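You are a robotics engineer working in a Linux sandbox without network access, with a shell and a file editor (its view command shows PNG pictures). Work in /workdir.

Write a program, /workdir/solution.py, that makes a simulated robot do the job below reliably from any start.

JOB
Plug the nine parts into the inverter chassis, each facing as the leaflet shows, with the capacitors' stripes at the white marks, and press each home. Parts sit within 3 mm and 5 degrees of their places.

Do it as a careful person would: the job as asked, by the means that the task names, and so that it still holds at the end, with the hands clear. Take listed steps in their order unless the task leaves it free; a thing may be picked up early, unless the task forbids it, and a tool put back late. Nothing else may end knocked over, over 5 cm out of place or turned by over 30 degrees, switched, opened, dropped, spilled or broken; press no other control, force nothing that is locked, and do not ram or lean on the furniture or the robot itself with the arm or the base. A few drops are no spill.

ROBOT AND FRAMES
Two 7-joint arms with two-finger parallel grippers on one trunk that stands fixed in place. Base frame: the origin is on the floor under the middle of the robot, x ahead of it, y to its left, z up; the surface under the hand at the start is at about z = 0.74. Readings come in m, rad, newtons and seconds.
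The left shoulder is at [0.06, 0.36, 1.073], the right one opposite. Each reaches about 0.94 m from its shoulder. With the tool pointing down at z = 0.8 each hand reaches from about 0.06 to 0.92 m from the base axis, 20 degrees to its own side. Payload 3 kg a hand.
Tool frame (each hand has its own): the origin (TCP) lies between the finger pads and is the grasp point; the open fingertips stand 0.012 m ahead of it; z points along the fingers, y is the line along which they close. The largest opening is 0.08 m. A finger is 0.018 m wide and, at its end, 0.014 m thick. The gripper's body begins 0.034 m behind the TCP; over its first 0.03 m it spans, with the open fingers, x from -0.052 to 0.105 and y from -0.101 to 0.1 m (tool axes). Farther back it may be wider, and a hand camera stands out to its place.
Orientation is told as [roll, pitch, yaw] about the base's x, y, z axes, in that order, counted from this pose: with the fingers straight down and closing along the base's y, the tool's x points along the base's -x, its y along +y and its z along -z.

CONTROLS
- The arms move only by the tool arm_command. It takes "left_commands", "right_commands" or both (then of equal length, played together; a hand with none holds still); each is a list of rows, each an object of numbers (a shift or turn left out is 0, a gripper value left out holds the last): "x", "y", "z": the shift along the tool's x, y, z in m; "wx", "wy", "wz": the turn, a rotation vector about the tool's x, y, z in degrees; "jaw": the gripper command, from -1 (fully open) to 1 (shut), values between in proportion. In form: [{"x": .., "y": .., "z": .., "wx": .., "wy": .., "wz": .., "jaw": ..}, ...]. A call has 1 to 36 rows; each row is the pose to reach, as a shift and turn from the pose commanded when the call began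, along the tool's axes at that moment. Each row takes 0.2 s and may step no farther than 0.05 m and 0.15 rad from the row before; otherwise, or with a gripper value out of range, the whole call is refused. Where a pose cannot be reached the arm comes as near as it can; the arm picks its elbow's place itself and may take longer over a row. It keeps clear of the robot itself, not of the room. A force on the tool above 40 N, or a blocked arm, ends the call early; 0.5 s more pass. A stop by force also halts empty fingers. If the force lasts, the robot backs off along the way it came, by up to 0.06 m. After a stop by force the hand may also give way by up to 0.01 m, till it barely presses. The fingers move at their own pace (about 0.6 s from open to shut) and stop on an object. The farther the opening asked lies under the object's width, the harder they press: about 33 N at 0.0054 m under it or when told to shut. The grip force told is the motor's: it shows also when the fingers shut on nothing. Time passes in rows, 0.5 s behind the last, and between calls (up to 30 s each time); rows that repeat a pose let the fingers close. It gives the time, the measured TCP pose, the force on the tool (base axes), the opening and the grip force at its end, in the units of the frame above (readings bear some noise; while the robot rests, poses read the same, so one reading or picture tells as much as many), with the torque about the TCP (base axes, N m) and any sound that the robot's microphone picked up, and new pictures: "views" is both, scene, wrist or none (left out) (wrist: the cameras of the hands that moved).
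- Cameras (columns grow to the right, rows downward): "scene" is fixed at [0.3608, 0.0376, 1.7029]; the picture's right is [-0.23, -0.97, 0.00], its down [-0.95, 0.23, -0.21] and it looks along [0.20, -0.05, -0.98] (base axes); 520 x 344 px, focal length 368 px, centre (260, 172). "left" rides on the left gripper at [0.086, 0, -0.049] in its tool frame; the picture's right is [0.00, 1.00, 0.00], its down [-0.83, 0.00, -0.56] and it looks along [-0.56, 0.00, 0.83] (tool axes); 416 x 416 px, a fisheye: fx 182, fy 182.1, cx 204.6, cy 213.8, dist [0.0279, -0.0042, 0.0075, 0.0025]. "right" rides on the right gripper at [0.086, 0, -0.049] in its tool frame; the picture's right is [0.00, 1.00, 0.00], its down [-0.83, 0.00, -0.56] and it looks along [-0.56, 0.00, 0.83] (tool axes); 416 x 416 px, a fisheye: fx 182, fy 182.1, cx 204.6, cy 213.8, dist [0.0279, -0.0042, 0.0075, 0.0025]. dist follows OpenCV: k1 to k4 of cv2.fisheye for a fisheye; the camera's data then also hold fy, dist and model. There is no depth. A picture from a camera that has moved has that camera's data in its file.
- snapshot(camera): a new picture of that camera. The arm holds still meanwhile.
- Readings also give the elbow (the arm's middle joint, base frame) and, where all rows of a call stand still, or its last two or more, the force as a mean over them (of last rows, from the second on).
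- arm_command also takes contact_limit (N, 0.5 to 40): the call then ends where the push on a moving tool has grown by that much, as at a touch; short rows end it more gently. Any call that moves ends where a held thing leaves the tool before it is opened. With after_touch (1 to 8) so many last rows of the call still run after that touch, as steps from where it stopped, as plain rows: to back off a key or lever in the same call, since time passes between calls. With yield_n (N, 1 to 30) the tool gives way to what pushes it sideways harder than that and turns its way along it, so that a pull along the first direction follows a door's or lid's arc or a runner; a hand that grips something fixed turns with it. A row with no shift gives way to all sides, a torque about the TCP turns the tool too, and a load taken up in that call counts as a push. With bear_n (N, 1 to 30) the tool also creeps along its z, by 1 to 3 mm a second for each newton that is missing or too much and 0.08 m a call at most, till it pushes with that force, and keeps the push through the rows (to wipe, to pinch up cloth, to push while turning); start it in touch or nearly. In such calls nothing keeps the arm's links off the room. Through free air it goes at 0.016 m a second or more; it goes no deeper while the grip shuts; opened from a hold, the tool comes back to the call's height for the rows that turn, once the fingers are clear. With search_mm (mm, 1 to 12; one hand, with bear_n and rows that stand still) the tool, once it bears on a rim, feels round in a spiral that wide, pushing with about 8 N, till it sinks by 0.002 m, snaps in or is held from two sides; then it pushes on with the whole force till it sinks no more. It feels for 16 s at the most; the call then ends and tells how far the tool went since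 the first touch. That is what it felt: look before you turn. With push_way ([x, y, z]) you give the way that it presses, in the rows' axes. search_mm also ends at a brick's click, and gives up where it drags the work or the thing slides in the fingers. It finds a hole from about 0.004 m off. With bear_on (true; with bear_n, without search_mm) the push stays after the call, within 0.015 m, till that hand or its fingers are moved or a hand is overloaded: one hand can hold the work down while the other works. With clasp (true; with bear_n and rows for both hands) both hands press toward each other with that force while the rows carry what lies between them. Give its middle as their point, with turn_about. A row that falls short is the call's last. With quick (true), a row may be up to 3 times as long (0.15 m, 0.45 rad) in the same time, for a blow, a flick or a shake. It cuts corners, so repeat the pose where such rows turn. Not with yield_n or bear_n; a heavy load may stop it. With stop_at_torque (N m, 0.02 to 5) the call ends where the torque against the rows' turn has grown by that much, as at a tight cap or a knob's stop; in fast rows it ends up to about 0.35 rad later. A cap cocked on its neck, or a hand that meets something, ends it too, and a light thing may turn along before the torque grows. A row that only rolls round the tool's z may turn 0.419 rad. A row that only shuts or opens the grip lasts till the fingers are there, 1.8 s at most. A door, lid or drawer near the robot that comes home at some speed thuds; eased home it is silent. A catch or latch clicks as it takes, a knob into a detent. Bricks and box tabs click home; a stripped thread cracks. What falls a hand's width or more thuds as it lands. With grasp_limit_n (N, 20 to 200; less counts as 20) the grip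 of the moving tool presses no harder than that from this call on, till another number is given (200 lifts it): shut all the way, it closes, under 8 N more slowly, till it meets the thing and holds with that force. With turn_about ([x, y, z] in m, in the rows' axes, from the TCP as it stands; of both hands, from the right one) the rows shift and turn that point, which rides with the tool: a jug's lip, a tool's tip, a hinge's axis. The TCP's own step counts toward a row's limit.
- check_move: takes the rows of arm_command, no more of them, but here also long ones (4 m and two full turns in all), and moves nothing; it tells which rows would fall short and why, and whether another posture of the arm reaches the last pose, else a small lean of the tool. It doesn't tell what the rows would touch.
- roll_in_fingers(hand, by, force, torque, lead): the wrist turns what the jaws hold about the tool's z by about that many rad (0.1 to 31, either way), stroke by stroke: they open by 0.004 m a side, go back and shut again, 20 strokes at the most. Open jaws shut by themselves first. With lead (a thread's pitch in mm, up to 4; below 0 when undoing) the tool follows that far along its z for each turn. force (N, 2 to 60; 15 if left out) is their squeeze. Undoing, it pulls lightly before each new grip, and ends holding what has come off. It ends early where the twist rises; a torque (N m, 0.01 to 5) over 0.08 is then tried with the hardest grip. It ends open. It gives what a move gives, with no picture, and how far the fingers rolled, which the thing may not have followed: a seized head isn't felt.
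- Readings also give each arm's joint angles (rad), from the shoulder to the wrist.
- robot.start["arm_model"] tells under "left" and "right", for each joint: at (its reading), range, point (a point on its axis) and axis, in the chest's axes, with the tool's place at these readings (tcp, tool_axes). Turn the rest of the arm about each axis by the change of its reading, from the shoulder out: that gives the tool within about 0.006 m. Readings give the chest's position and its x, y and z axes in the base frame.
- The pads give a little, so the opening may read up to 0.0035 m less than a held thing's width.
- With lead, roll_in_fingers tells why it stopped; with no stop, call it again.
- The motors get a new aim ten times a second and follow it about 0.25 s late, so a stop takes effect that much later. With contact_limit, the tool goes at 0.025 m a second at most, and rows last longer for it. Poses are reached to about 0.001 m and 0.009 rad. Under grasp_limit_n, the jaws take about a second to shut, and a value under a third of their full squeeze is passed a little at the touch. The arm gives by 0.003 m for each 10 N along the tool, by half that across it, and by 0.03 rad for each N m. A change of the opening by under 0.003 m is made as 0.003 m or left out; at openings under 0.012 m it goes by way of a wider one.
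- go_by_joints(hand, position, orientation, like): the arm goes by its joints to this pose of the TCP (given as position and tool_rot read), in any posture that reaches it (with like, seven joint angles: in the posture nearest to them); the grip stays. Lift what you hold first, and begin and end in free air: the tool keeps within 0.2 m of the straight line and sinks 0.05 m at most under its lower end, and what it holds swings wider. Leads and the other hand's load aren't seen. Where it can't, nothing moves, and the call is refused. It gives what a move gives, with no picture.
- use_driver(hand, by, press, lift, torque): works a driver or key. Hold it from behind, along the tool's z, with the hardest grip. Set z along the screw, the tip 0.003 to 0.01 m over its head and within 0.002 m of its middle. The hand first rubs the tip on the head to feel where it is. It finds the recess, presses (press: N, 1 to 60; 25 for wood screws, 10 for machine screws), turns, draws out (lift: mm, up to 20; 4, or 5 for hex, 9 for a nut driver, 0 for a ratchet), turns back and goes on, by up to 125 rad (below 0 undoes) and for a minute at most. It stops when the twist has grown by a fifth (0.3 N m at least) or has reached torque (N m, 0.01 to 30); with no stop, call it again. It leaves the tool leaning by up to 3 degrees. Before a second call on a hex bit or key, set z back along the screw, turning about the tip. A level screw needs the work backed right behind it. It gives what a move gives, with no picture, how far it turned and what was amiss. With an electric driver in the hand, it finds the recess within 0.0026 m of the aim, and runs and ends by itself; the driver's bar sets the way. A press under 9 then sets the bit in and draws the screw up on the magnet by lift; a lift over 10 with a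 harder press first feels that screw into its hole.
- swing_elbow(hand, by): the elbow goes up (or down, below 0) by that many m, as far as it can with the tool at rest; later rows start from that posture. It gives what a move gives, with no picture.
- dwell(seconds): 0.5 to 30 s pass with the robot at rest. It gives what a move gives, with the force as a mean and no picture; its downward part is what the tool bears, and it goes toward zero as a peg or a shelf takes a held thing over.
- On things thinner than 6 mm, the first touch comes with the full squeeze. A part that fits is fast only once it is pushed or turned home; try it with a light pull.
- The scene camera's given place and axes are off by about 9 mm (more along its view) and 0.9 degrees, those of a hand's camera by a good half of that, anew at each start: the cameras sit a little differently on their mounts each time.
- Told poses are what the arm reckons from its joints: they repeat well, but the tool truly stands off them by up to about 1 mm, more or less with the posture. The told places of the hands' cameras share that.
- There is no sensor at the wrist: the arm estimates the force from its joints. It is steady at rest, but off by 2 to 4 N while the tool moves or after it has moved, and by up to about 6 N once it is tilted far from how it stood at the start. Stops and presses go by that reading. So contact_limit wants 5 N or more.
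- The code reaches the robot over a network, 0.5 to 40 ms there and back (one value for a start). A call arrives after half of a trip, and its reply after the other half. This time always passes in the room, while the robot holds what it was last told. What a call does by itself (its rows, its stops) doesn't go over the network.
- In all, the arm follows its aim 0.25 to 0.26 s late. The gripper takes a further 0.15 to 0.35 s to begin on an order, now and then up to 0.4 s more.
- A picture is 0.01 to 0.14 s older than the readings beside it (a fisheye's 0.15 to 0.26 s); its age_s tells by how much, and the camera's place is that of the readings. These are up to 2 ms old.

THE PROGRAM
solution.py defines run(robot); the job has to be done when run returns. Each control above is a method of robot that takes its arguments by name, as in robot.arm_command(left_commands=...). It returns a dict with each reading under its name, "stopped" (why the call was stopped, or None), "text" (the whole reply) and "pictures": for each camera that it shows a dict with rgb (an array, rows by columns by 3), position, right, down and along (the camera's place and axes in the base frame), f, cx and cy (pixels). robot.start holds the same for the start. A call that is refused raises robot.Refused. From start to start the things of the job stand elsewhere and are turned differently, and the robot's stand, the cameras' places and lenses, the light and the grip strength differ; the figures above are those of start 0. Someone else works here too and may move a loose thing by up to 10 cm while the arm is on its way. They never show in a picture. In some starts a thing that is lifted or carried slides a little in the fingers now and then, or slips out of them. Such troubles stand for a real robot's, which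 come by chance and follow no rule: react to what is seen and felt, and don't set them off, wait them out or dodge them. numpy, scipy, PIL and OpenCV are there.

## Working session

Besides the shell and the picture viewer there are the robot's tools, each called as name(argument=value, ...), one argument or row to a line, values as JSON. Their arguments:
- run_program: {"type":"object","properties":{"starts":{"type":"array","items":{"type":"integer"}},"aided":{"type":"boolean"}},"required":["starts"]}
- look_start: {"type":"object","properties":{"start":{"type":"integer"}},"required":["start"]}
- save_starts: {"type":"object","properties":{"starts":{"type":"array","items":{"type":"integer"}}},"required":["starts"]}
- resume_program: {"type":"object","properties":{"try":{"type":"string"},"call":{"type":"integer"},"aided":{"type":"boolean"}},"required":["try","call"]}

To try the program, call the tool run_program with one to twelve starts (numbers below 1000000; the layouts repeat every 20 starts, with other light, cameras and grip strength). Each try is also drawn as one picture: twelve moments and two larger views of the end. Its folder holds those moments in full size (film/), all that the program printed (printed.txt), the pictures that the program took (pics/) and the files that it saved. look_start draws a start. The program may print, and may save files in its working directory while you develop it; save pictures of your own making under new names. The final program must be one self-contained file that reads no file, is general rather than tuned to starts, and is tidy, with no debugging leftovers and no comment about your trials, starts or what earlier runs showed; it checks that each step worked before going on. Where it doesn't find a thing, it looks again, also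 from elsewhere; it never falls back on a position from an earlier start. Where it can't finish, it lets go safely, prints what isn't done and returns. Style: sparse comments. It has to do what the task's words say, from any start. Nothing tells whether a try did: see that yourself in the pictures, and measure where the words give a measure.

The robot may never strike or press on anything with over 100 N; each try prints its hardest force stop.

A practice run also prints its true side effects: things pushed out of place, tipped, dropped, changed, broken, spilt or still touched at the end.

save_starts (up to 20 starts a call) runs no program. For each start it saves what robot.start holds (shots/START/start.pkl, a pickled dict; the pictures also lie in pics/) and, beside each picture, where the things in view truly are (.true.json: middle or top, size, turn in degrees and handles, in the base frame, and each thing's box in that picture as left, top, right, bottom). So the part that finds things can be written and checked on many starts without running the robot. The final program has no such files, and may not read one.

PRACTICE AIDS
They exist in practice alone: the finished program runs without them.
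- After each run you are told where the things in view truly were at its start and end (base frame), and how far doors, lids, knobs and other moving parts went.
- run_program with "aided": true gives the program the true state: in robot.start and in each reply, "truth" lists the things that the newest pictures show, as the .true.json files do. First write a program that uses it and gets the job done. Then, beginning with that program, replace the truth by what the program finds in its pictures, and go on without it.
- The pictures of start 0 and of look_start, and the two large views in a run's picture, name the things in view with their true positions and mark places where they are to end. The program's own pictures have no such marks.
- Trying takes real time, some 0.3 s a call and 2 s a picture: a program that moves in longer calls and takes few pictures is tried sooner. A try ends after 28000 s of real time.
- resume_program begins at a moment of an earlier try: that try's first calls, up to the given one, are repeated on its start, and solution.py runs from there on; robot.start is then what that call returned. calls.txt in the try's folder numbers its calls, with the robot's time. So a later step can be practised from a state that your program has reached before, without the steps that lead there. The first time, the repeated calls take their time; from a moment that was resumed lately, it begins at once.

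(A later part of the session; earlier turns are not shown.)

```bash
cd /workdir && cat src/c_vision.py src/d_scene.py
```

```text
# ---------------------------------------------------------------- pictures

class View:
    """One picture, with the camera's told pose and a correction of it."""

    def __init__(self, picture, mount, hand):
        u, _, vt = np.linalg.svd(np.c_[picture["right"], picture["down"], picture["along"]])
        self.told, self.mount, self.own = Pose(picture["position"], u @ vt), mount, np.zeros(6)
        self.focal = np.array([picture["f"], picture["fy"]])
        self.middle = np.array([picture["cx"], picture["cy"]], float)
        self.bend = np.array(picture["dist"], float)
        self.rgb = np.array(picture["rgb"], np.float32)
        self.hand = hand

    @property
    def pose(self):
        return self.told.nudged(self.mount + self.own)

    def stretch(self, angle):
        square = angle * angle
        k1, k2, k3, k4 = self.bend.tolist()
        return 1 + square * (k1 + square * (k2 + square * (k3 + square * k4)))

    def image_of(self, q):
        r = np.hypot(q[..., 0], q[..., 1]) + 1e-12
        angle = np.minimum(np.arctan2(r, q[..., 2]), 1.5)
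        return self.middle + self.focal * q[..., :2] * (angle * self.stretch(angle) / r)[..., None]

    def project(self, points):
        return self.image_of(self.pose.local(points))

    def rays(self, pixels):
        m = (pixels - self.middle) / self.focal
        r = angle = np.linalg.norm(m, axis=-1) + 1e-12
        for _ in range(6):
            angle = r / self.stretch(np.minimum(angle, 1.3))
        return np.c_[m * (np.sin(angle) / r)[:, None], np.cos(angle)] @ self.pose.R.T

    def covers(self, pixels):
        size = np.array(self.rgb.shape[1::-1])
        return np.linalg.norm(pixels - size / 2, axis=-1) < size[0] / 2 - 8

    def read(self, pixels, how=cv2.INTER_LINEAR):
        listed = pixels.reshape(-1, 2).astype(np.float32)
        rows = np.resize(listed, (len(listed) // 1024 + 1, 1024, 2))
        values = cv2.remap(self.rgb, rows, None, how, borderMode=cv2.BORDER_REPLICATE)
        return values.reshape(-1, 3)[:len(listed)].reshape(pixels.shape[:-1] + (3,))

    def balance(self, bodies):
        """Scales the colours so that the bare table has its palette colour."""
        pixels = np.mgrid[:self.rgb.shape[1]:7, :self.rgb.shape[0]:7].reshape(2, -1).T.astype(float)
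        rays = self.rays(pixels)
        depth, _, colour, _ = cast(bodies + [self.hand], self.pose.p, rays)
        x, y, _ = (self.pose.p + rays * depth[:, None]).T
        samples = self.read(pixels[(colour == TABLE) & self.covers(pixels) & (x > 0.25) & (x < 0.78) & (abs(y) < 0.7)])
        if len(samples) > 20:
            tints = unit(samples)
            misfit = np.linalg.norm(tints - np.median(tints, axis=0), axis=1)
            self.rgb *= PALETTE[TABLE] / np.median(samples[misfit <= np.median(misfit)], axis=0)
        return self


# ---------------------------------------------------------------- searching by colour

HUES = np.array([[0.707, -0.707, 0.0], [0.408, 0.408, -0.816]]).T


def colour_fit(rgb):
    """Log likelihood of each palette colour, in sun or shade."""
    def beyond(value, low, high):
        return value - np.clip(value, low, high)

    light = np.maximum(rgb.mean(-1, keepdims=True), 0) + 6
    chroma, hues = np.linalg.norm(PALETTE @ HUES, axis=1), unit(PALETTE @ HUES + 1e-6)
    along, across = rgb @ HUES @ hues.T / light, rgb @ HUES @ (hues[:, ::-1] * (1, -1)).T / light
    grain = 0.012 + 0.04 * SATURATIONS[:, 1] + 1.3 / light
    misfit = ((beyond(along, *SATURATIONS.T) / grain) ** 2 + (across / grain) ** 2
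              + (beyond(np.log(light), *np.log(LIGHTS.T)) / 0.2) ** 2
              + (beyond(along * light, -99, 1.2 * chroma + 12) / 8) ** 2)
    volume = (np.ptp(SATURATIONS, axis=1) + 2.5 * grain) * 2.5 * grain * (np.ptp(np.log(LIGHTS), axis=1) + 0.5)
    fits = np.log(np.exp(-0.5 * misfit) / volume + 0.25)
    fits[..., BLACK] = fits[..., [BLACK, TRAY]].max(-1)
    return fits


class Evidence:
    """How much better each colour explains the pixels round a place than the known bodies do."""

    def __init__(self, view, bodies, centre, radius, most=110):
        self.view, self.camera = view, view.pose
        half = min(1.3 * view.focal[0] * radius / np.linalg.norm(centre - self.camera.p), 208)
        self.size = min(most, int(2 * half) + 2)
        self.step = 2 * half / self.size
        self.corner = np.clip(view.project(centre), half, 416 - half) - half
        pixels = self.corner + np.indices((self.size, self.size)).transpose(1, 2, 0) * self.step
        self.rays = view.rays(pixels.reshape(-1, 2))
        self.depth, _, self.colour, _ = cast(bodies + [view.hand], self.camera.p, self.rays)
        fits, nearby = colour_fit(view.read(pixels)), self.nearby(self.colour)
        gain = np.clip(fits - np.where(nearby, fits, -9).max(2, keepdims=True), -3, 3)
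        blind = nearby[..., HAND] | ~view.covers(pixels)
        blind[[0, -1]] = blind[:, [0, -1]] = True
        gain[blind] = 0
        self.gain, self.blind = gain.reshape(-1, len(PALETTE)), blind.ravel()

    def nearby(self, colour):
        return ndimage.maximum_filter(colour.reshape(self.size, -1, 1) == np.arange(len(PALETTE)), (3, 3, 1))

    def cells(self, q):
        cell = np.clip((self.view.image_of(q) - self.corner) / self.step + 0.5, 0, self.size - 1).astype(int)
        return cell[..., 0] * self.size + cell[..., 1]

    def score(self, skin, places, turns):
        """Summed gain of a coloured skin at each of many poses."""
        points, normals, areas, colours = skin
        places, turns = np.float32(self.camera.local(places)), np.float32(turns.transpose(0, 2, 1) @ self.camera.R)
        q = np.float32(points) @ turns + places[:, None]
        distance = np.sqrt(np.einsum("npk,npk->np", q, q))
        shown = np.maximum(-np.einsum("npk,npk->np", np.float32(normals) @ turns, q), 0) / distance ** 3
        cells = self.cells(q)
        shown *= self.depth[cells] > distance - 2 * MM
        return (shown * self.gain[cells, colours]) @ areas * self.view.focal[0] ** 2

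    def gains(self, shape, pose, blurred=False):
        """The gain of each pixel that a body at this pose would fill; if blurred, with any colour next to it."""
        depth, _, colour, _ = cast([(shape, pose)], self.camera.p, self.rays)
        filled = (depth < 9) & (depth < self.depth + MM) & ~self.blind
        if blurred:
            nearby = self.nearby(np.where(filled, colour, self.colour)).reshape(self.gain.shape)
            return np.where(nearby, self.gain, -3).max(1)[filled] * self.step ** 2
        return self.gain[filled, colour[filled]] * self.step ** 2


def climb(evidence, skin, poses, spread, axes=np.eye(3), keep=5, rounds=8):
    """The best few unlike poses among those given, improved by random steps along the axes, with their scores."""
    middle = skin[0].mean(0)
    skin = (skin[0] - middle,) + skin[1:]

    def judge(places, turns):
        some = 200000 // len(skin[0])
        return np.concatenate([sum(e.score(skin, places[k:k + some], turns[k:k + some]) for e in evidence)
                               for k in range(0, len(places), some)])

    places, turns = poses[0] + poses[1] @ middle, poses[1]
    scores, found = judge(places, turns), []
    dice = np.random.default_rng(0)
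    while len(found) < keep and scores.max() > -np.inf:
        place, facing = places[scores.argmax()], turns[scores.argmax()]
        scores[((turns * facing).sum((1, 2)) > 2.6) & (np.linalg.norm(places - place, axis=1) < 0.05)] = -np.inf
        for k in range(rounds):
            steps = dice.normal(size=(48, 6)) * spread * 0.75 ** k * (dice.random((48, 6)) < 0.7)
            steps[0] = 0
            tried = place + steps[:, :3] @ axes.T, turn(steps[:, 3:] @ axes.T) @ facing
            merits = judge(*tried)
            place, facing = (t[merits.argmax()] for t in tried)
        found.append((merits.max(), Pose(place - facing @ middle, facing)))
    return sorted(found, key=lambda f: -f[0])


# ---------------------------------------------------------------- fitting models to edges

def shaded(colour, normal):
    return PALETTE[colour] * (0.55 + 0.45 * np.clip(normal[:, 2:], -0.4, 1))


class Edges:
    """Points on the edges of a body that a view should show, and where it does show them."""

    def __init__(self, view, shape, pose, others, spacing):
        camera = view.pose
        facing = np.einsum("esk,ek->es", shape.sides, pose.local(camera.p) - shape.ends[:, 0]) > 0
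        sharp = (shape.sides[:, 0] * shape.sides[:, 1]).sum(1) < 0.75
        used = np.flatnonzero((facing[:, 0] != facing[:, 1]) | (facing.all(1) & sharp))
        ends = view.project(pose(shape.ends[used]))
        count = (np.linalg.norm(ends[:, 1] - ends[:, 0], axis=1) / spacing + 0.5).astype(int)
        edge = np.repeat(used, count)
        share = (np.arange(len(edge)) - np.repeat(np.cumsum(count) - count, count) + 0.5) / np.repeat(count, count)
        run = shape.ends[edge, 1] - shape.ends[edge, 0]
        points = shape.ends[edge, 0] + run * share[:, None]
        world = pose(points)
        pixels = view.project(world)
        along = unit(view.project(pose(points + run * 1e-3)) - pixels)
        across = along[:, ::-1] * (1, -1)
        distance = np.linalg.norm(world - camera.p, axis=1)

        bodies = [(shape, pose)] + others + [view.hand]
        steps = np.array([-0.15, 0.15, -1.6, 1.6])[:, None, None]
        hits = cast(bodies, camera.p, view.rays((pixels + steps * across).reshape(-1, 2)))
        depth, which, colour = (h.reshape(4, -1) for h in hits[:3])
        tone = shaded(hits[2], hits[3]).reshape(4, -1, 3)
        keep = view.covers(pixels) & (depth[:2] > distance - 0.8 * MM).all(0) & (which[:2] == 0).any(0)
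        keep &= (colour != HAND).all(0) & (which >= 0).all(0)
        contrast = tone[1] - tone[0]
        keep &= np.linalg.norm(contrast, axis=1) > 18
        crowded = (abs(tone[2:] - tone[:2]).max((0, 2)) > 25)
        self.trust = np.where(colour[0] == colour[1], 0.4, 1.0)[keep] * np.where(crowded, 0.25, 1.0)[keep]
        self.view, self.points, self.contrast = view, points[keep], contrast[keep]
        self.edge, self.share = edge[keep], share[keep]  # DEV
        self.along, self.across = along[keep], across[keep]
        outward = (self.slopes(pose)[0][:, :3] * (self.points - shape.centre)).sum(1)
        self.swelling = np.c_[np.sign(self.contrast.sum(1)), outward]

    def search(self, pose, reach):
        view = self.view
        pixels = view.project(pose(self.points))
        steps = np.arange(-reach - 1, reach + 1.01, 0.5)
        line = pixels[:, None] + steps[:, None] * self.across[:, None]
        profile = sum(view.read(line + k * self.along[:, None], how=cv2.INTER_CUBIC) for k in (-1, 0, 1)) / 3
        change = profile[:, 2:] - profile[:, :-2]
        slope = np.einsum("ntc,nc->nt", change, unit(self.contrast))
        before, here, after = slope[:, :-2], slope[:, 1:-1], slope[:, 2:]
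        likeness = here / (np.linalg.norm(change[:, 1:-1], axis=2) + 2)
        merit = np.sqrt(np.maximum(here, 0)) * likeness ** 2 * np.exp(-0.5 * (steps[2:-2] / reach) ** 2)
        merit *= (here >= before) & (here > after)
        best = np.arange(len(merit)), merit.argmax(1)
        bulge = np.minimum(before[best] - 2 * here[best] + after[best], -1e-6)
        offset = steps[2:-2][best[1]] + np.clip(0.25 * (before[best] - after[best]) / bulge, -0.3, 0.3)
        self.found = pixels + offset[:, None] * self.across
        usual = 3 + 0.08 * np.linalg.norm(self.contrast, axis=1)
        self.strength = np.clip(here[best] / usual, 0, 1) ** 2 * (merit[best] > 0)

    def misses(self, pose):
        return ((self.view.project(pose(self.points)) - self.found) * self.across).sum(1)

    def slopes(self, pose):
        """Change of the misses with a twist of the body and with one of the camera."""
        camera = self.view.pose
        q = camera.local(pose(self.points))
        base = self.view.image_of(q)
        g = np.stack([((self.view.image_of(q + e * 1e-6) - base) * self.across).sum(1) for e in np.eye(3)], 1) * 1e6
        h = g @ camera.R.T @ pose.R
        return np.c_[h, np.cross(self.points, h)], -np.c_[g, np.cross(q, g)]

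    def weights(self, misses, scale):
        return self.trust * self.strength / (1 + (misses / scale) ** 2) ** 2


def spreads(shift, degrees):
    return np.r_[np.broadcast_to(shift, 3) * MM, np.radians(np.broadcast_to(degrees, 3))] + 1e-7


def fit(shape, start, views, others, spread, reaches, axes=None, calibrate=False):
    """The share of a body's edges that the views show at the best pose near start, and that pose.

    The spread tells how far the pose may be off, along the body's axes or the given ones. Glare and
    errors of size are allowed for. To calibrate, the views' mount and own poses are corrected as well.
    """
    small = shape.radius < 0.06
    frame_turn = np.kron(np.eye(2), np.eye(3) if axes is None else axes.T @ start.R)
    belief = np.r_[spread, 0.5, 0.015 if small else 1e-4]
    if calibrate:
        belief = np.r_[belief, spreads((5, 5, 9), 0.6), np.tile(spreads(0.4, 0.06), len(views))]
    stiffness = np.diag(belief ** -2)
    stiffness[:6, :6] = frame_turn.T @ stiffness[:6, :6] @ frame_turn
    pose, swell, support = start, np.zeros(2), 0.0
    for reach in reaches:
        edges = [Edges(view, shape, pose, others, 2.0 if small else 4.0) for view in views]
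        seen = [(k, e) for k, e in enumerate(edges) if len(e.points) > 2]
        if not seen:
            return 0.0, start
        for _, e in seen:
            e.search(pose, reach)
        for scale in (0.7, 0.5):
            state = np.r_[start.twist_to(pose), swell]
            if calibrate:
                state = np.r_[state, views[0].mount, np.concatenate([view.own for view in views])]
            normal, pull = stiffness.copy(), -stiffness @ state
            for k, e in seen:
                misses = e.misses(pose) + e.swelling @ swell
                slopes = np.zeros((len(misses), len(state)))
                slopes[:, :6], camera = e.slopes(pose)
                slopes[:, 6:8] = e.swelling
                if calibrate:
                    slopes[:, 8:14] = slopes[:, 14 + 6 * k:20 + 6 * k] = camera
                weights = e.weights(misses, reach * scale) / 0.7 ** 2
                normal += slopes.T @ (slopes * weights[:, None])
                pull -= slopes.T @ (weights * misses)
            step = np.linalg.solve(normal, pull)
            pose, swell = pose.nudged(step[:6]), swell + step[6:8]
            if calibrate:
                views[0].mount += step[8:14]
                for view, own in zip(views, step[14:].reshape(-1, 6)):
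                    view.own += own
        support = (sum(e.weights(e.misses(pose) + e.swelling @ swell, 1.5).sum() for _, e in seen)
                   / (sum(e.trust.sum() for _, e in seen) + 3))
    return support, pose


# ---------------------------------------------------------------- what stands where

AREA_CORNER, AREA_SIZE, CELL = np.array([0.14, -0.8]), np.array([0.96, 1.7]), 4 * MM
< truncated lines 293-302 >
...(0, 0, 18, 10, 11.9, 12, HAND), 3 * MM).round(4), axis=0)
HOUSING_POINTS = np.r_[outline_points(HOUSING.prisms, 12 * MM), HOUSING.skin(14 * MM)[0]]
HOUSING_POINTS = HOUSING_POINTS[(HOUSING_POINTS[:, 2] > -0.07) | (np.arange(len(HOUSING_POINTS)) % 4 == 0)]


class Relief:
    """The height of everything on the table, by the millimetre."""

    def __init__(self, bodies, clutter):
        self.exact = cv2.resize(clutter + np.float32(TABLE_TOP), None, fx=CELL / MM, fy=CELL / MM)
        known = np.zeros_like(self.exact)
        for corners in sorted((pose(p.corners) for shape, pose in bodies for p in shape.prisms),
                              key=lambda c: c[:, 2].max()):
            cv2.fillConvexPoly(known, cv2.convexHull(np.int32(self.cells(corners)[:, ::-1])), corners[:, 2].max())
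        self.exact = np.maximum(self.exact, known)
        self.near, self.wide = (cv2.dilate(self.exact, np.ones((n, n), np.uint8)) for n in (3, 15))

    def cells(self, points):
        return np.clip((points[..., :2] - AREA_CORNER) / MM, 0, np.array(self.exact.shape) - 1).astype(int)

    def gaps(self, heights, points):
        cells = self.cells(points)
        return (points[..., 2] - heights[cells[..., 0], cells[..., 1]]).min(-1)

    def clearance(self, places, turns, openings):
        """How far the hand stays above everything at each of many poses."""
        found = []
        for k in range(0, len(places), 400):
            p, across = places[k:k + 400, None], turns[k:k + 400].transpose(0, 2, 1)
            finger = FINGER_POINTS + openings[k:k + 400, None, None] * (0, 0.5, 0)
            found.append(np.min([self.gaps(self.near, p + finger @ across),
                                 self.gaps(self.near, p + finger * (1, -1, 1) @ across),
                                 self.gaps(self.wide, p + HOUSING_POINTS @ across) - MM], axis=0))
        return np.concatenate(found + [[]])


class Thing:
    """Something whose seat is its pose on a base: a tray, the chassis, a hand or nothing."""

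    def __init__(self, name, shape, colour):
        self.name, self.shape, self.colour = name, shape, colour
        self.base = self.seat = self.last_seen = None

    @property
    def known(self):
        return self.seat is not None and (not isinstance(self.base, Thing) or self.base.known)

    @property
    def pose(self):
        return self.seat if self.base is None else self.base.pose @ self.seat

    @property
    def centre(self):
        return self.pose(self.shape.centre)

    def put(self, pose, base=None):
        self.base, self.seat = base, pose if base is None else base.pose.inverse() @ pose

    def lose(self):
        if self.known:
            self.last_seen = self.centre
        self.base = self.seat = None


class Part(Thing):
    def __init__(self, name, kind, holder, nest, socket):
        super().__init__(name, kind.shape, kind.colour)
        self.kind, self.holder = kind, holder
        self.nest, self.socket = Pose(np.array(nest) * MM), Pose(np.array(socket) * MM)
        self.base, self.seat = holder, self.nest
        self.width, self.pressed = 0.0, False

    @property
    def held(self):
        return isinstance(self.base, Arm)

    def put(self, pose, base=None):
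        """The fuse is alike all round and at both ends, so it is kept in the attitude nearest to upright."""
        if self.kind is FUSE and not isinstance(base, Arm) and abs(pose.R[2, 0]) < 0.9:
            along = pose.R[:, 0] * (-1 if base is not None and pose.R[:, 0] @ base.pose.R[:, 0] < 0 else 1)
            across = unit(np.cross(UP, along))
            pose = Pose(pose.p, np.c_[along, across, np.cross(along, across)])
        super().put(pose, base)


def spun(centres, turns, offsets, yaws, middle):
    """Poses with their middle at each centre and offset, in each attitude and at each yaw."""
    shifts = np.array([(x, y, 0) for x in offsets for y in offsets]) * MM
    spots = (np.reshape(centres, (-1, 1, 3)) + shifts).reshape(-1, 3)
    turns = (turn(np.radians(yaws)[:, None] * UP)[:, None] @ np.array(turns)).reshape(-1, 3, 3)
    return (spots[:, None] - turns @ middle).reshape(-1, 3), np.tile(turns, (len(spots), 1, 1))


def best(scored):
    return max(scored, key=lambda entry: entry[0])


class Scene:
    def __init__(self):
        self.chassis = Thing("chassis", CHASSIS, BOARD)
        trays = {CAPACITOR_TRAY: Thing("capacitor tray", CAPACITOR_TRAY, TRAY),
                 MODULE_TRAY: Thing("module tray", MODULE_TRAY, TRAY)}
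        self.trays = list(trays.values())
        self.bases = [self.chassis] + self.trays
        self.parts = [Part(name, kind, trays[shape], nest, socket) for name, kind, shape, nest, socket in LEAFLET]
        self.clutter = np.zeros(GRID.shape[:2], np.float32)

    def bodies(self, *without):
        return [(t.shape, t.pose) for t in self.bases + self.parts if t.known and t not in without] + [BENCH]

    def relief(self, *without):
        return Relief(self.bodies(*without)[:-1], self.clutter)

    def load(self, base):
        return [part for part in self.parts if part.base is base]

    def base_under(self, place):
        for base in self.bases:
            if base.known and (abs(base.pose.local(place)) < base.shape.corners.max(0))[:2].all():
                return base
        return None

    def map_clutter(self, views):
        """Takes each large patch that no view shows as table for an obstacle, rising from its edge."""
        bodies, spots = self.bodies(), np.c_[GRID.reshape(-1, 2), np.full(GRID.size // 2, TABLE_TOP)]
        bare = Relief(bodies[:-1], 0 * self.clutter).wide[2::4, 2::4].ravel() > TABLE_TOP + MM
        for view in views:
            pixels = view.project(spots)
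            fits = colour_fit(view.read(pixels))
            bare |= (view.covers(pixels) & (np.linalg.norm(spots - view.pose.p, axis=1) < 0.6)
                     & (fits[:, TABLE] > fits[:, [HAND, WHITE, METAL]].max(1) + 2))
        covered = ~ndimage.binary_opening(bare.reshape(self.clutter.shape), np.ones((5, 5)))
        covered = ndimage.binary_opening(covered, np.ones((17, 17)))
        inside = ndimage.distance_transform_edt(covered) * CELL
        self.clutter = np.float32(np.clip(1.5 * inside - 0.03, 0.02, 0.28) * covered)

    def seeds(self, views, colours, heights, blur, count):
        """Places at these heights where the views show these colours and nothing known explains them."""
        bodies, spots = self.bodies(), np.dstack([GRID, heights + 0 * self.clutter])
        total = np.zeros(self.clutter.shape)
        for view in views:
            e = Evidence(view, bodies, view.pose(UP * 0.1), 1.0, 170)
            q = e.camera.local(spots)
            cells, distance = e.cells(q), np.linalg.norm(q, axis=2)
            total += np.maximum(e.gain[:, colours].max(1), -1)[cells] * (e.depth[cells] > distance) / distance
        total = ndimage.gaussian_filter(total * (self.clutter < 0.05), blur / CELL)
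        peaks = (total == ndimage.maximum_filter(total, int(4 * blur / CELL) + 3)) & (total > 0)
        return list(spots[peaks][np.argsort(-total[peaks])[:count]])

    def base_seeds(self, base, views):
        colours, level = ([BOARD], BOARD_TOP) if base is self.chassis else ([TRAY, PINK], TABLE_TOP)
        return [seed - 6 * MM * UP for seed in self.seeds(views, colours, level + 6 * MM, 0.04, 2)]

    def part_seeds(self, part, views):
        return self.seeds(views, [part.colour], self.relief().exact[2::4, 2::4] + 8 * MM, 6 * MM, 4)

    def presence(self, thing, pose, views):
        """From -1 to 1: how well the colours in the views bear out a thing at this pose."""
        bodies, shape = self.bodies(thing), thing.shape
        gains = np.concatenate([Evidence(view, bodies, pose(shape.centre), shape.radius, 60).gains(shape, pose, True)
                                for view in views] + [[]])
        return gains.sum() / (abs(gains).sum() + 60)

    def match_base(self, base, views, centre, yaws=range(0, 360, 9), rise=0):
        """The best score and pose for the chassis or a tray, level and near the centre."""
        bodies = self.bodies(base, *self.load(base))
        evidence = [Evidence(view, bodies, centre, 0.17, 150) for view in views]
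        skins = [base.shape.skin(7 * MM)]
        for part in self.load(base):
            points, normals, areas, colours = part.shape.skin(12 * MM)
            skins.append((part.seat(points), normals @ part.seat.R.T, areas, colours))
        skin = [np.concatenate(column) for column in zip(*skins)]
        skin = tuple(column[skin[1][:, 2] > 0.5] for column in skin)
        poses = spun(centre, [np.eye(3)], range(-24, 25, 12), yaws, np.zeros(3))
        return climb(evidence, skin, poses, spreads((8, 8, rise), (0, 0, 4)), keep=6, rounds=12)[0]

    def match_part(self, part, views, centre):
        """The best score and pose for a part near the centre, however it lies."""
        bodies, shape = self.bodies(part), part.shape
        views = sorted(views, key=lambda view: np.linalg.norm(view.pose.p - centre))[:3]
        evidence = [Evidence(view, bodies, centre, shape.radius + 0.025, 90) for view in views]
        places, turns = spun(centre, part.kind.rests, (-9, -3, 3, 9), np.arange(0, 360, 20), shape.centre)
        relief = Relief(bodies[:-1], 0 * self.clutter)
        points = shape.skin(8 * MM)[0]
        places[:, 2] -= relief.gaps(relief.exact, places[:, None] + points @ turns.transpose(0, 2, 1))
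        starts = [pose for _, pose in climb(evidence, shape.skin(5 * MM), (places, turns), spreads(3, 9), keep=20)[:8]]
        seats = [base.pose @ seat @ flat(0, 0, 0, yaw) for yaw in (0, 180)
                 for base, seat in ((part.holder, part.nest), (self.chassis, part.socket)) if base.known]
        found = []
        for start in starts + [seat for seat in seats if np.linalg.norm(seat(shape.centre) - centre) < 0.03]:
            support, pose = fit(shape, start, views, bodies, spreads(3, 10), (5, 4, 3, 2, 1.5))
            found.append((sum(e.gains(shape, pose).sum() for e in evidence) * (0.5 + support), pose))
        note("match", part.name, [(round(s), round(p.yaw), round(p.tilt)) for s, p in found])  # DEV
        return best(found)

    def calibrate(self, views):
        """Corrects the chassis' pose and the camera mount that the views share; true if the views agree."""
        chassis, bodies = self.chassis, self.bodies(self.chassis)
        for _ in range(3):
            supports = []
            for view in views:
                view.own = np.zeros(6)
                rough = self.match_base(chassis, [view], chassis.pose.p, [chassis.pose.yaw], rise=8)[1]
                support, seen = best(fit(CHASSIS, start, [view], bodies, spreads(6, 0.7), (10, 7, 5, 3, 2))
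                                     for start in (chassis.pose, rough))
                view.own = view.told.twist_to(chassis.pose @ seen.inverse() @ view.pose) - view.mount
                supports.append(support)
            good = [view for view, support in zip(views, supports) if support >= 0.68 * max(supports)]
            start = flat(*chassis.pose.p[:2], BOARD_TOP, chassis.pose.yaw)
            support, pose = fit(CHASSIS, start, good, bodies, spreads((9, 9, 0.3), (0.05, 0.05, 4)), (3, 3, 2, 1.5),
                                calibrate=True)
            note("calibrate", support, np.round(supports, 2), views[0].mount, pose.p, pose.yaw, max(np.linalg.norm(view.own[:3]) for view in good) * 1000)  # DEV
            chassis.put(pose)
            if len(good) == len(views):
                break
        return len(good) > 3 and support > 0.45 and max(np.linalg.norm(view.own[:3]) for view in good) < 3 * MM

    def confirm(self, thing, views, starts, spread):
        """Fits a thing from each start, the first preferred, and puts it there if the views bear it out."""
        found = []
        for start in starts:
            thing.put(start, thing.base)
            support, pose = fit(thing.shape, start, views, self.bodies(thing), spread,
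                                (7, 5, 3, 2, 1.5) if found else (4, 3, 2, 1.5), np.eye(3))
            found.append((support - 0.06 * bool(found), support, pose))
        _, support, pose = best(found)
        thing.put(pose, thing.base)
        presence = self.presence(thing, pose, views)
        note("track", thing.name, support, presence, starts[0].twist_to(pose), "other" if pose is not found[0][2] else "")  # DEV
        if support > 0.36 and support + presence > 0.75:
            return True
        thing.put(starts[0], thing.base)
        return False

    def track_base(self, base, views):
        """Corrects the pose of the chassis or a tray; false if it isn't near where it was."""
        start = flat(*base.pose.p[:2], BOARD_TOP if base is self.chassis else TABLE_TOP, base.pose.yaw)
        rough = self.match_base(base, views, start.p, [start.yaw])[1]
        return self.confirm(base, views, [start, rough], spreads((3, 3, 0.7), (0.15, 0.15, 2)))

    def track_part(self, part, views, spread):
        """Corrects the pose of a part; false if it isn't near where it was."""
        shape, bodies = part.shape, self.bodies(part)
        evidence = [Evidence(view, bodies, part.centre, shape.radius + 0.02, 90) for view in views]
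        poses = spun(part.centre, [part.pose.R], range(-12, 13, 4), (-15, 0, 15), shape.centre)
        rough = climb(evidence, shape.skin(4 * MM), poses, spreads((2, 2, 0), (0, 0, 6)), keep=1)[0][1]
        return self.confirm(part, views, [part.pose, rough], spread)

    def track_held(self, part, view):
        """Finds where a part sits in the fingers now; it can have slid and turned between the pads."""
        tool, bodies, shape = part.base.pose, self.bodies(part), part.shape
        evidence = Evidence(view, bodies, part.centre, shape.radius + 0.015, 130)
        slides = [tool @ Pose(np.array([x, 0, z]) * MM, about("y", angle)) @ part.seat
                  for x in range(-8, 9, 4) for z in range(-4, 17, 4) for angle in range(-40, 41, 10)]
        poses = np.array([pose.p for pose in slides]), np.array([pose.R for pose in slides])
        climbed = climb([evidence], shape.skin(4 * MM), poses, spreads((2, 0, 2), (0, 5, 0)), tool.R, keep=2)
        starts = [(part.pose, 0.8, 1.5)] + [(part.pose.shifted(-drop * MM * UP), 1.5, 4) for drop in (2, 5, 8)]
        found = []
        for start, shift, degrees in starts + [(pose, 3, 6) for _, pose in climbed]:
            spread = spreads((shift, 0.5, shift), (0.4, degrees, 1.5 if part.kind is CAPACITOR else 0.4))
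            support, pose = fit(shape, start, [view], bodies, spread, (4, 3, 2, 1.5), tool.R)
            found.append((support - 0.08 * bool(found), pose))
        note("held", part.name, *[f"{s:.2f} " + fmt(tool.twist_to(p @ part.seat.inverse())) for s, p in [best(found), found[0]]], np.round([f[0] for f in found], 2))  # DEV
        part.put(best(found)[1], part.base)
```

```bash
cd /workdir && cat src/e_arm.py src/f_plan.py
```

```text
# ---------------------------------------------------------------- the arms

DOWN = np.diag([-1.0, 1.0, -1.0])
WIDE_OPEN = 0.08


class Trouble(Exception):
    """A step didn't go as it should."""


def attitude(R):
    """A tool's lean, as a turn vector, and its spin about its own axis."""
    lean = aligning(UP, -R[:, 2])
    return turn_vector(lean), np.radians(Pose(R=lean.T @ R @ DOWN).yaw)


def wrapped(angle):
    return (angle + np.pi) % (2 * np.pi) - np.pi


class Arm:
    def __init__(self, robot, side):
        self.robot, self.side, self.sign = robot, side, 1 if side == "left" else -1
        model = robot.start["arm_model"][side]
        self.shoulder = np.add(robot.start["chest position"], model["point"][0])
        self.roll_middle, self.roll_span = np.mean(model["range"][6]), np.ptp(model["range"][6]) / 2
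        self.rest_pose = Pose((0.40, 0.50 * self.sign, 1.03), DOWN)
        self.reply, self.mount = robot.start, np.zeros(6)

    def reading(self, name):
        return np.array(self.reply[f"{self.side}_{name}"], float)

    @property
    def pose(self):
        return Pose(self.reading("position"), Rotation.from_euler("xyz", self.reading("tool_rot")).as_matrix() @ DOWN)

    @property
    def width(self):
        return float(self.reading("width"))

    def view(self, picture):
        return View(picture, self.mount, (Shape(fingers(self.width, 1.5) + PALM), self.pose))

    def posture(self, places, turns):
        """Roughly, with the elbow up: the reach, the wrist's bend and the last joint's angle from its middle."""
        back = places - 0.207 * turns[..., 2] - self.shoulder
        reach = np.linalg.norm(back, axis=-1)
        ahead, aside = unit(back), unit(np.cross(UP, back))
        span = np.clip(reach - 0.07, 0.2, 0.715)[..., None]
        dip = np.arccos((span ** 2 + 0.393 ** 2 - 0.327 ** 2) / (2 * 0.393 * span)) + 0.21
        hinge = np.cross(np.cos(dip) * ahead + np.sin(dip) * np.cross(aside, ahead), turns[..., 2])
        bend = (hinge * aside).sum(-1)
        hinge = hinge + 0.15 * aside
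        roll = self.sign * np.arctan2(-(hinge * turns[..., 0]).sum(-1), (hinge * turns[..., 1]).sum(-1))
        return reach, bend, wrapped(roll - self.roll_middle)

    def strain(self, places, turns):
        """A cost for how awkward tool poses are."""
        reach, bend, roll = self.posture(places, turns)
        lean = np.arccos(np.clip(-turns[..., 2, 2], -1, 1))
        excess = [(reach - 0.70) / 0.045, (0.40 - reach) / 0.04, (0.1 - bend) / 0.15,
                  (abs(roll) - self.roll_span + 0.5 + 0.3 * lean) / 0.25]
        return (np.maximum(excess, 0) ** 2).sum(0) + reach + (lean / 0.5) ** 2 + 0.02 * abs(roll)

    def facing(self, place, roll):
        """The upright tool pose at a place with the last joint so many degrees from its middle."""
        x, y, _ = place - self.shoulder
        return Pose(place, turn(UP * (np.arctan2(y, x) + self.sign * (self.roll_middle + np.radians(roll)))) @ DOWN)

    def route(self, a, b, pace, swing):
        """Tool poses on the way from a to b, spinning the way that the last joint allows."""
        (lean_a, spin_a), (lean_b, spin_b) = attitude(a.R), attitude(b.R)

        def poses(spin, count):
            share = np.linspace(0, 1, count + 1)[:, None]
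            return (a.p + share * (b.p - a.p),
                    turn(lean_a + share * (lean_b - lean_a)) @ turn((spin_a + share * spin) * UP) @ DOWN)

        spin = wrapped(spin_b - spin_a)
        if abs(spin) + np.linalg.norm(lean_b - lean_a) + 5 * np.linalg.norm(b.p[:2] - a.p[:2]) > 0.2:
            spin = min((spin + lap * 2 * np.pi for lap in (0, 1, -1)),
                       key=lambda s: abs(np.unwrap(self.posture(*poses(s, 24))[2])).max() + 0.01 * abs(s))
        steps = max(np.linalg.norm(b.p - a.p) / pace, (abs(spin) + np.linalg.norm(lean_b - lean_a)) / swing)
        return tuple(column[1:] for column in poses(spin, int(steps) + 1))

    def path(self, stations, pace, swing):
        legs = zip([self.pose] + stations, stations)
        return [[Pose(*pose) for pose in zip(*self.route(a, b, pace, swing))] for a, b in legs]

    def rows(self, poses):
        start, rows, swing = self.pose, [], np.zeros(3)
        for pose in poses:
            twist = start.twist_to(pose)
            swing = min(twist[3:], twist[3:] - 2 * np.pi * unit(twist[3:]), key=lambda w: np.linalg.norm(w - swing))
            rows.append(dict(zip(("x", "y", "z", "wx", "wy", "wz"), np.r_[twist[:3], np.degrees(swing)].tolist())))
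        return rows

    def command(self, rows, **options):
        self.reply = self.robot.arm_command(**{f"{self.side}_commands": rows}, **options)
        return self.reply

    def can_follow(self, stations):
        rows = self.rows(sum(self.path(stations, 0.3, 0.5), []))
        try:
            text = self.robot.check_move(**{f"{self.side}_commands": rows[:36]})["text"]
        except self.robot.Refused as refusal:
            note("refused", refusal)  # DEV
            return False
        note("check", len(rows), text)  # DEV
        return "would fall short" not in text

    def follow(self, stations, opening, **options):
        """Moves through the stations, pausing at each."""
        poses = sum((leg + leg[-1:] for leg in self.path(stations, 0.035, 0.12)), [])
        while poses:
            rows = self.rows(poses[:35])
            rows = list(itertools.takewhile(lambda row: np.linalg.norm([row["wx"], row["wy"], row["wz"]]) < 175, rows))
            poses = poses[len(rows):]
            if opening is not None:
                rows[0]["jaw"] = 1 - 2 * min(opening, WIDE_OPEN) / WIDE_OPEN
            if self.command(rows + rows[-1:], **options)["stopped"]:
                raise Trouble(f"the {self.side} arm {self.reply['stopped']}")

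    def move(self, stations, opening=None, within=2 * MM, **options):
        for _ in range(3):
            self.follow(stations, opening, **options)
            miss = self.pose.twist_to(stations[-1])
            if np.linalg.norm(miss[:3]) < within and np.linalg.norm(miss[3:]) < 0.02:
                return
            note("miss", miss)  # DEV
            stations = stations[-1:]
        if np.linalg.norm(miss[:3]) > within + 2 * MM or np.linalg.norm(miss[3:]) > 0.04:
            raise Trouble(f"the {self.side} arm doesn't reach its aim")

    def set_jaws(self, opening):
        self.command([{"jaw": 1 - 2 * min(opening, WIDE_OPEN) / WIDE_OPEN}])

    def press(self, force, **options):
        """Bears straight down with a force; true if something snapped home."""
        reply = self.command([{}] * 6, bear_n=force, push_way=(-self.pose.R[2]).tolist(), **options)
        note("press", force, reply["t"], reply.get("heard"), self.reading("wrist_force"), reply["stopped"])  # DEV
        return "snap" in str(reply.get("heard"))


# ---------------------------------------------------------------- choosing grasps and places

class Grasps:
    """Tool poses in a part's frame, each with the width that it takes and a cost."""

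    def __init__(self, places, turns, widths, costs):
        self.places, self.turns, self.widths, self.costs = self.columns = places, turns, widths, costs

    def __getitem__(self, which):
        return Grasps(*(column[which] for column in self.columns))

    def __len__(self):
        return len(self.costs)

    def at(self, pose):
        return pose(self.places), pose.R @ self.turns

    def clear_at(self, pose, relief, least=1.2 * MM):
        """Those that leave the hand clear of everything with the part at a pose; close calls cost more."""
        turns = self.at(pose)[1]
        some = self[(turns[:, 2, 2] < -0.45) & (abs(turns[:, 2, 1]) < 0.43)]
        gaps = relief.clearance(*some.at(pose), some.widths)
        costs = some.costs + np.maximum(1 - gaps / (5 * MM), 0) ** 2 + 8 * some.at(pose)[1][:, 2, 1] ** 2
        return Grasps(some.places, some.turns, some.widths, costs)[gaps > least]


@functools.lru_cache(None)
def pinch_grasps(kind, pinch):
    azimuth, x, y, width, length, low, high = pinch
    across = about("z", azimuth)[:, 0]
    along, origin = np.cross(across, UP), np.array([x, y, 0.0])
    side = 2 * min(4, length // 4)
    u, z, angle = (g.ravel() for g in np.meshgrid(np.arange(-side, side + 1, 2), np.arange(high + 6, low - 3, -2),
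                                                  np.radians(np.arange(-148, 149, 4))))

    def on_pad(points):
        du, dz = np.float32(points[:, 0] - u[:, None]), np.float32(points[:, 1] - z[:, None])
        sin, cos = np.float32(np.sin(angle)[:, None]), np.float32(np.cos(angle)[:, None])
        return abs(du * cos + dz * sin), du * sin - dz * cos

    face = (np.indices((12, 12)).reshape(2, -1).T + 0.5) / 12 * (length, high - low) + (-length / 2, low)
    touch = np.clip(9.5 - np.abs(on_pad(face)), 0, 1).prod(0)
    full = min(length, 18) * min(high - low, 18)
    cover = np.minimum(touch.mean(1) * length * (high - low) / full, 1)
    lever = touch @ face[:, 0] / (touch.sum(1) + 1e-6) + origin @ along
    costs = 2.5 * (1 - cover) ** 2 + 1 - full / 324 + (lever / 7) ** 2 + (u / 20) ** 2

    points = (outline_points(kind.shape.prisms, 4 * MM) / MM - origin) @ np.c_[along, UP, across]
    hull, proud = points[ConvexHull(points[:, :2]).vertices], points[abs(points[:, 2]) > width / 2 + 1.5]
    sideways, ahead = on_pad(proud)
    good = (cover > 0.28) & (on_pad(hull)[1] > -32).all(1) & ((sideways > 12) | (ahead > 10.5)).all(1)

    pointing = np.outer(np.sin(angle), along) - np.outer(np.cos(angle), UP)
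    places = (origin + np.outer(u, along) + np.outer(z, UP) - 3 * pointing) * MM
    turns = np.stack([np.cross(across, pointing), np.broadcast_to(across, pointing.shape), pointing], 2)
    return [(places[good], turns[good] * flip, np.full(good.sum(), width * MM), costs[good])
            for flip in ((1, 1, 1), (-1, -1, 1))]


def all_grasps(kind):
    return Grasps(*map(np.concatenate, zip(*sum((pinch_grasps(kind, pinch) for pinch in kind.pinches), []))))


class Plan:
    """One hand takes a part and brings it to a seat on a base, or on the table."""

    def __init__(self, cost, arm, grasp, base, seat):
        self.cost, self.arm, self.base, self.seat = cost, arm, base, seat
        self.grasp, self.width = Pose(grasp.places, grasp.turns), grasp.widths

    @property
    def goal(self):
        return self.seat if self.base is None else self.base.pose @ self.seat


def free_spots(relief, near):
    """A few well separated places on the table with much room round them."""
    room = ndimage.distance_transform_edt(relief.exact[2::4, 2::4] < TABLE_TOP + MM) * CELL
    cost = (np.linalg.norm(GRID - near[:2], axis=2) + 6 * np.maximum(0.15 - room, 0)
            + 5 * np.maximum(0.36 - GRID[..., 0], 0))
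    spots = []
    for _ in range(5):
        spots.append(np.r_[GRID.reshape(-1, 2)[cost.argmin()], TABLE_TOP])
        cost[np.linalg.norm(GRID - spots[-1][:2], axis=2) < 0.12] = np.inf
    return spots


def still_to_do(pose, home, arms):
    """A guess at the cost of the steps that follow once a part lies at a pose."""
    if pose.tilt < 60:
        holds = [about("z", yaw) @ DOWN for yaw in (0, 180)]
        return 6 + pose.tilt / 15 + min(arm.strain(pose.p, pose.R @ hold) + arm.strain(home.p, home.R @ hold)
                                        for arm in arms for hold in holds)
    top = unit(pose.R[:, 2] * (1, 1, 0) + 1e-6)
    hold = about("z", np.degrees(np.arctan2(top[1], top[0]))) @ about("y", 50) @ DOWN
    return 10 + pose.tilt / 10 + min(arm.strain(pose.p, hold) for arm in arms)


def plans(scene, arms, part, grasps, relief):
    """Ways to bring a part home or else to a handier place, the best first."""
    held = part.base in arms
    home = scene.chassis.pose @ part.socket

    def options(some, base, seat, extra, count):
        found = []
        for arm in [part.base] if held else arms:
            places, turns = some.at(seat if base is None else base.pose @ seat)
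            costs = some.costs + arm.strain(places, turns) + (0 if held else arm.strain(*some.at(part.pose))) + extra
            if base is not None:
                costs += 2 * np.maximum(np.arccos(-turns[:, 2, 2].clip(-1, 1)) / 0.3 - 1, 0) ** 2
            for _ in range(count):
                if len(costs) and costs.min() < 80:
                    best = costs.argmin()
                    found.append(Plan(costs[best], arm, some[best], base, seat))
                    costs[(turns * turns[best]).sum((1, 2)) > 2.93] = np.inf
        return found

    found = sorted(options(grasps.clear_at(home, relief), scene.chassis, part.socket, 0, 5), key=lambda p: p.cost)
    while found and found[0].cost < 9:
        yield found.pop(0)

    if np.linalg.norm(part.pose.p - part.holder.pose(part.nest.p)) > 5 * MM or held:
        for seat in (part.nest, part.nest @ flat(0, 0, 0, 180)):
            nest = part.holder.pose @ seat
            if relief.gaps(relief.exact, nest(part.shape.skin(4 * MM)[0])) > -10 * MM:
                found += options(grasps.clear_at(nest, relief), part.holder, seat, still_to_do(nest, home, arms) + 2, 2)
    bare, spots = Relief([], 0 * scene.clutter), free_spots(relief, (part.pose.p + home.p) / 2)
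    for rest in part.kind.steady:
        middle, depth = rest @ part.shape.centre * (1, 1, 0), (part.shape.corners @ rest[2]).min()
        seats = [(k, flat(*spot, yaw) @ Pose(-middle - depth * UP, rest))
                 for k, spot in enumerate(spots) for yaw in range(0, 360, 30)]
        some = grasps.clear_at(seats[0][1], bare)
        leans = sum(np.arccos(-some.at(pose)[1][:, 2, 2].clip(-1, 1)) ** 2 for pose in (part.pose, seats[0][1]))
        some = some[np.argsort(some.costs + 4 * leans)[:200]]
        for k, seat in seats if len(some) else []:
            found += options(some, None, seat, still_to_do(seat, home, arms) + 0.2 * k, 1)
    for plan in sorted(found, key=lambda p: p.cost):
        tool = plan.goal @ plan.grasp
        if relief.clearance(tool.p[None], tool.R[None], plan.width[None])[0] > MM:
            yield plan
```

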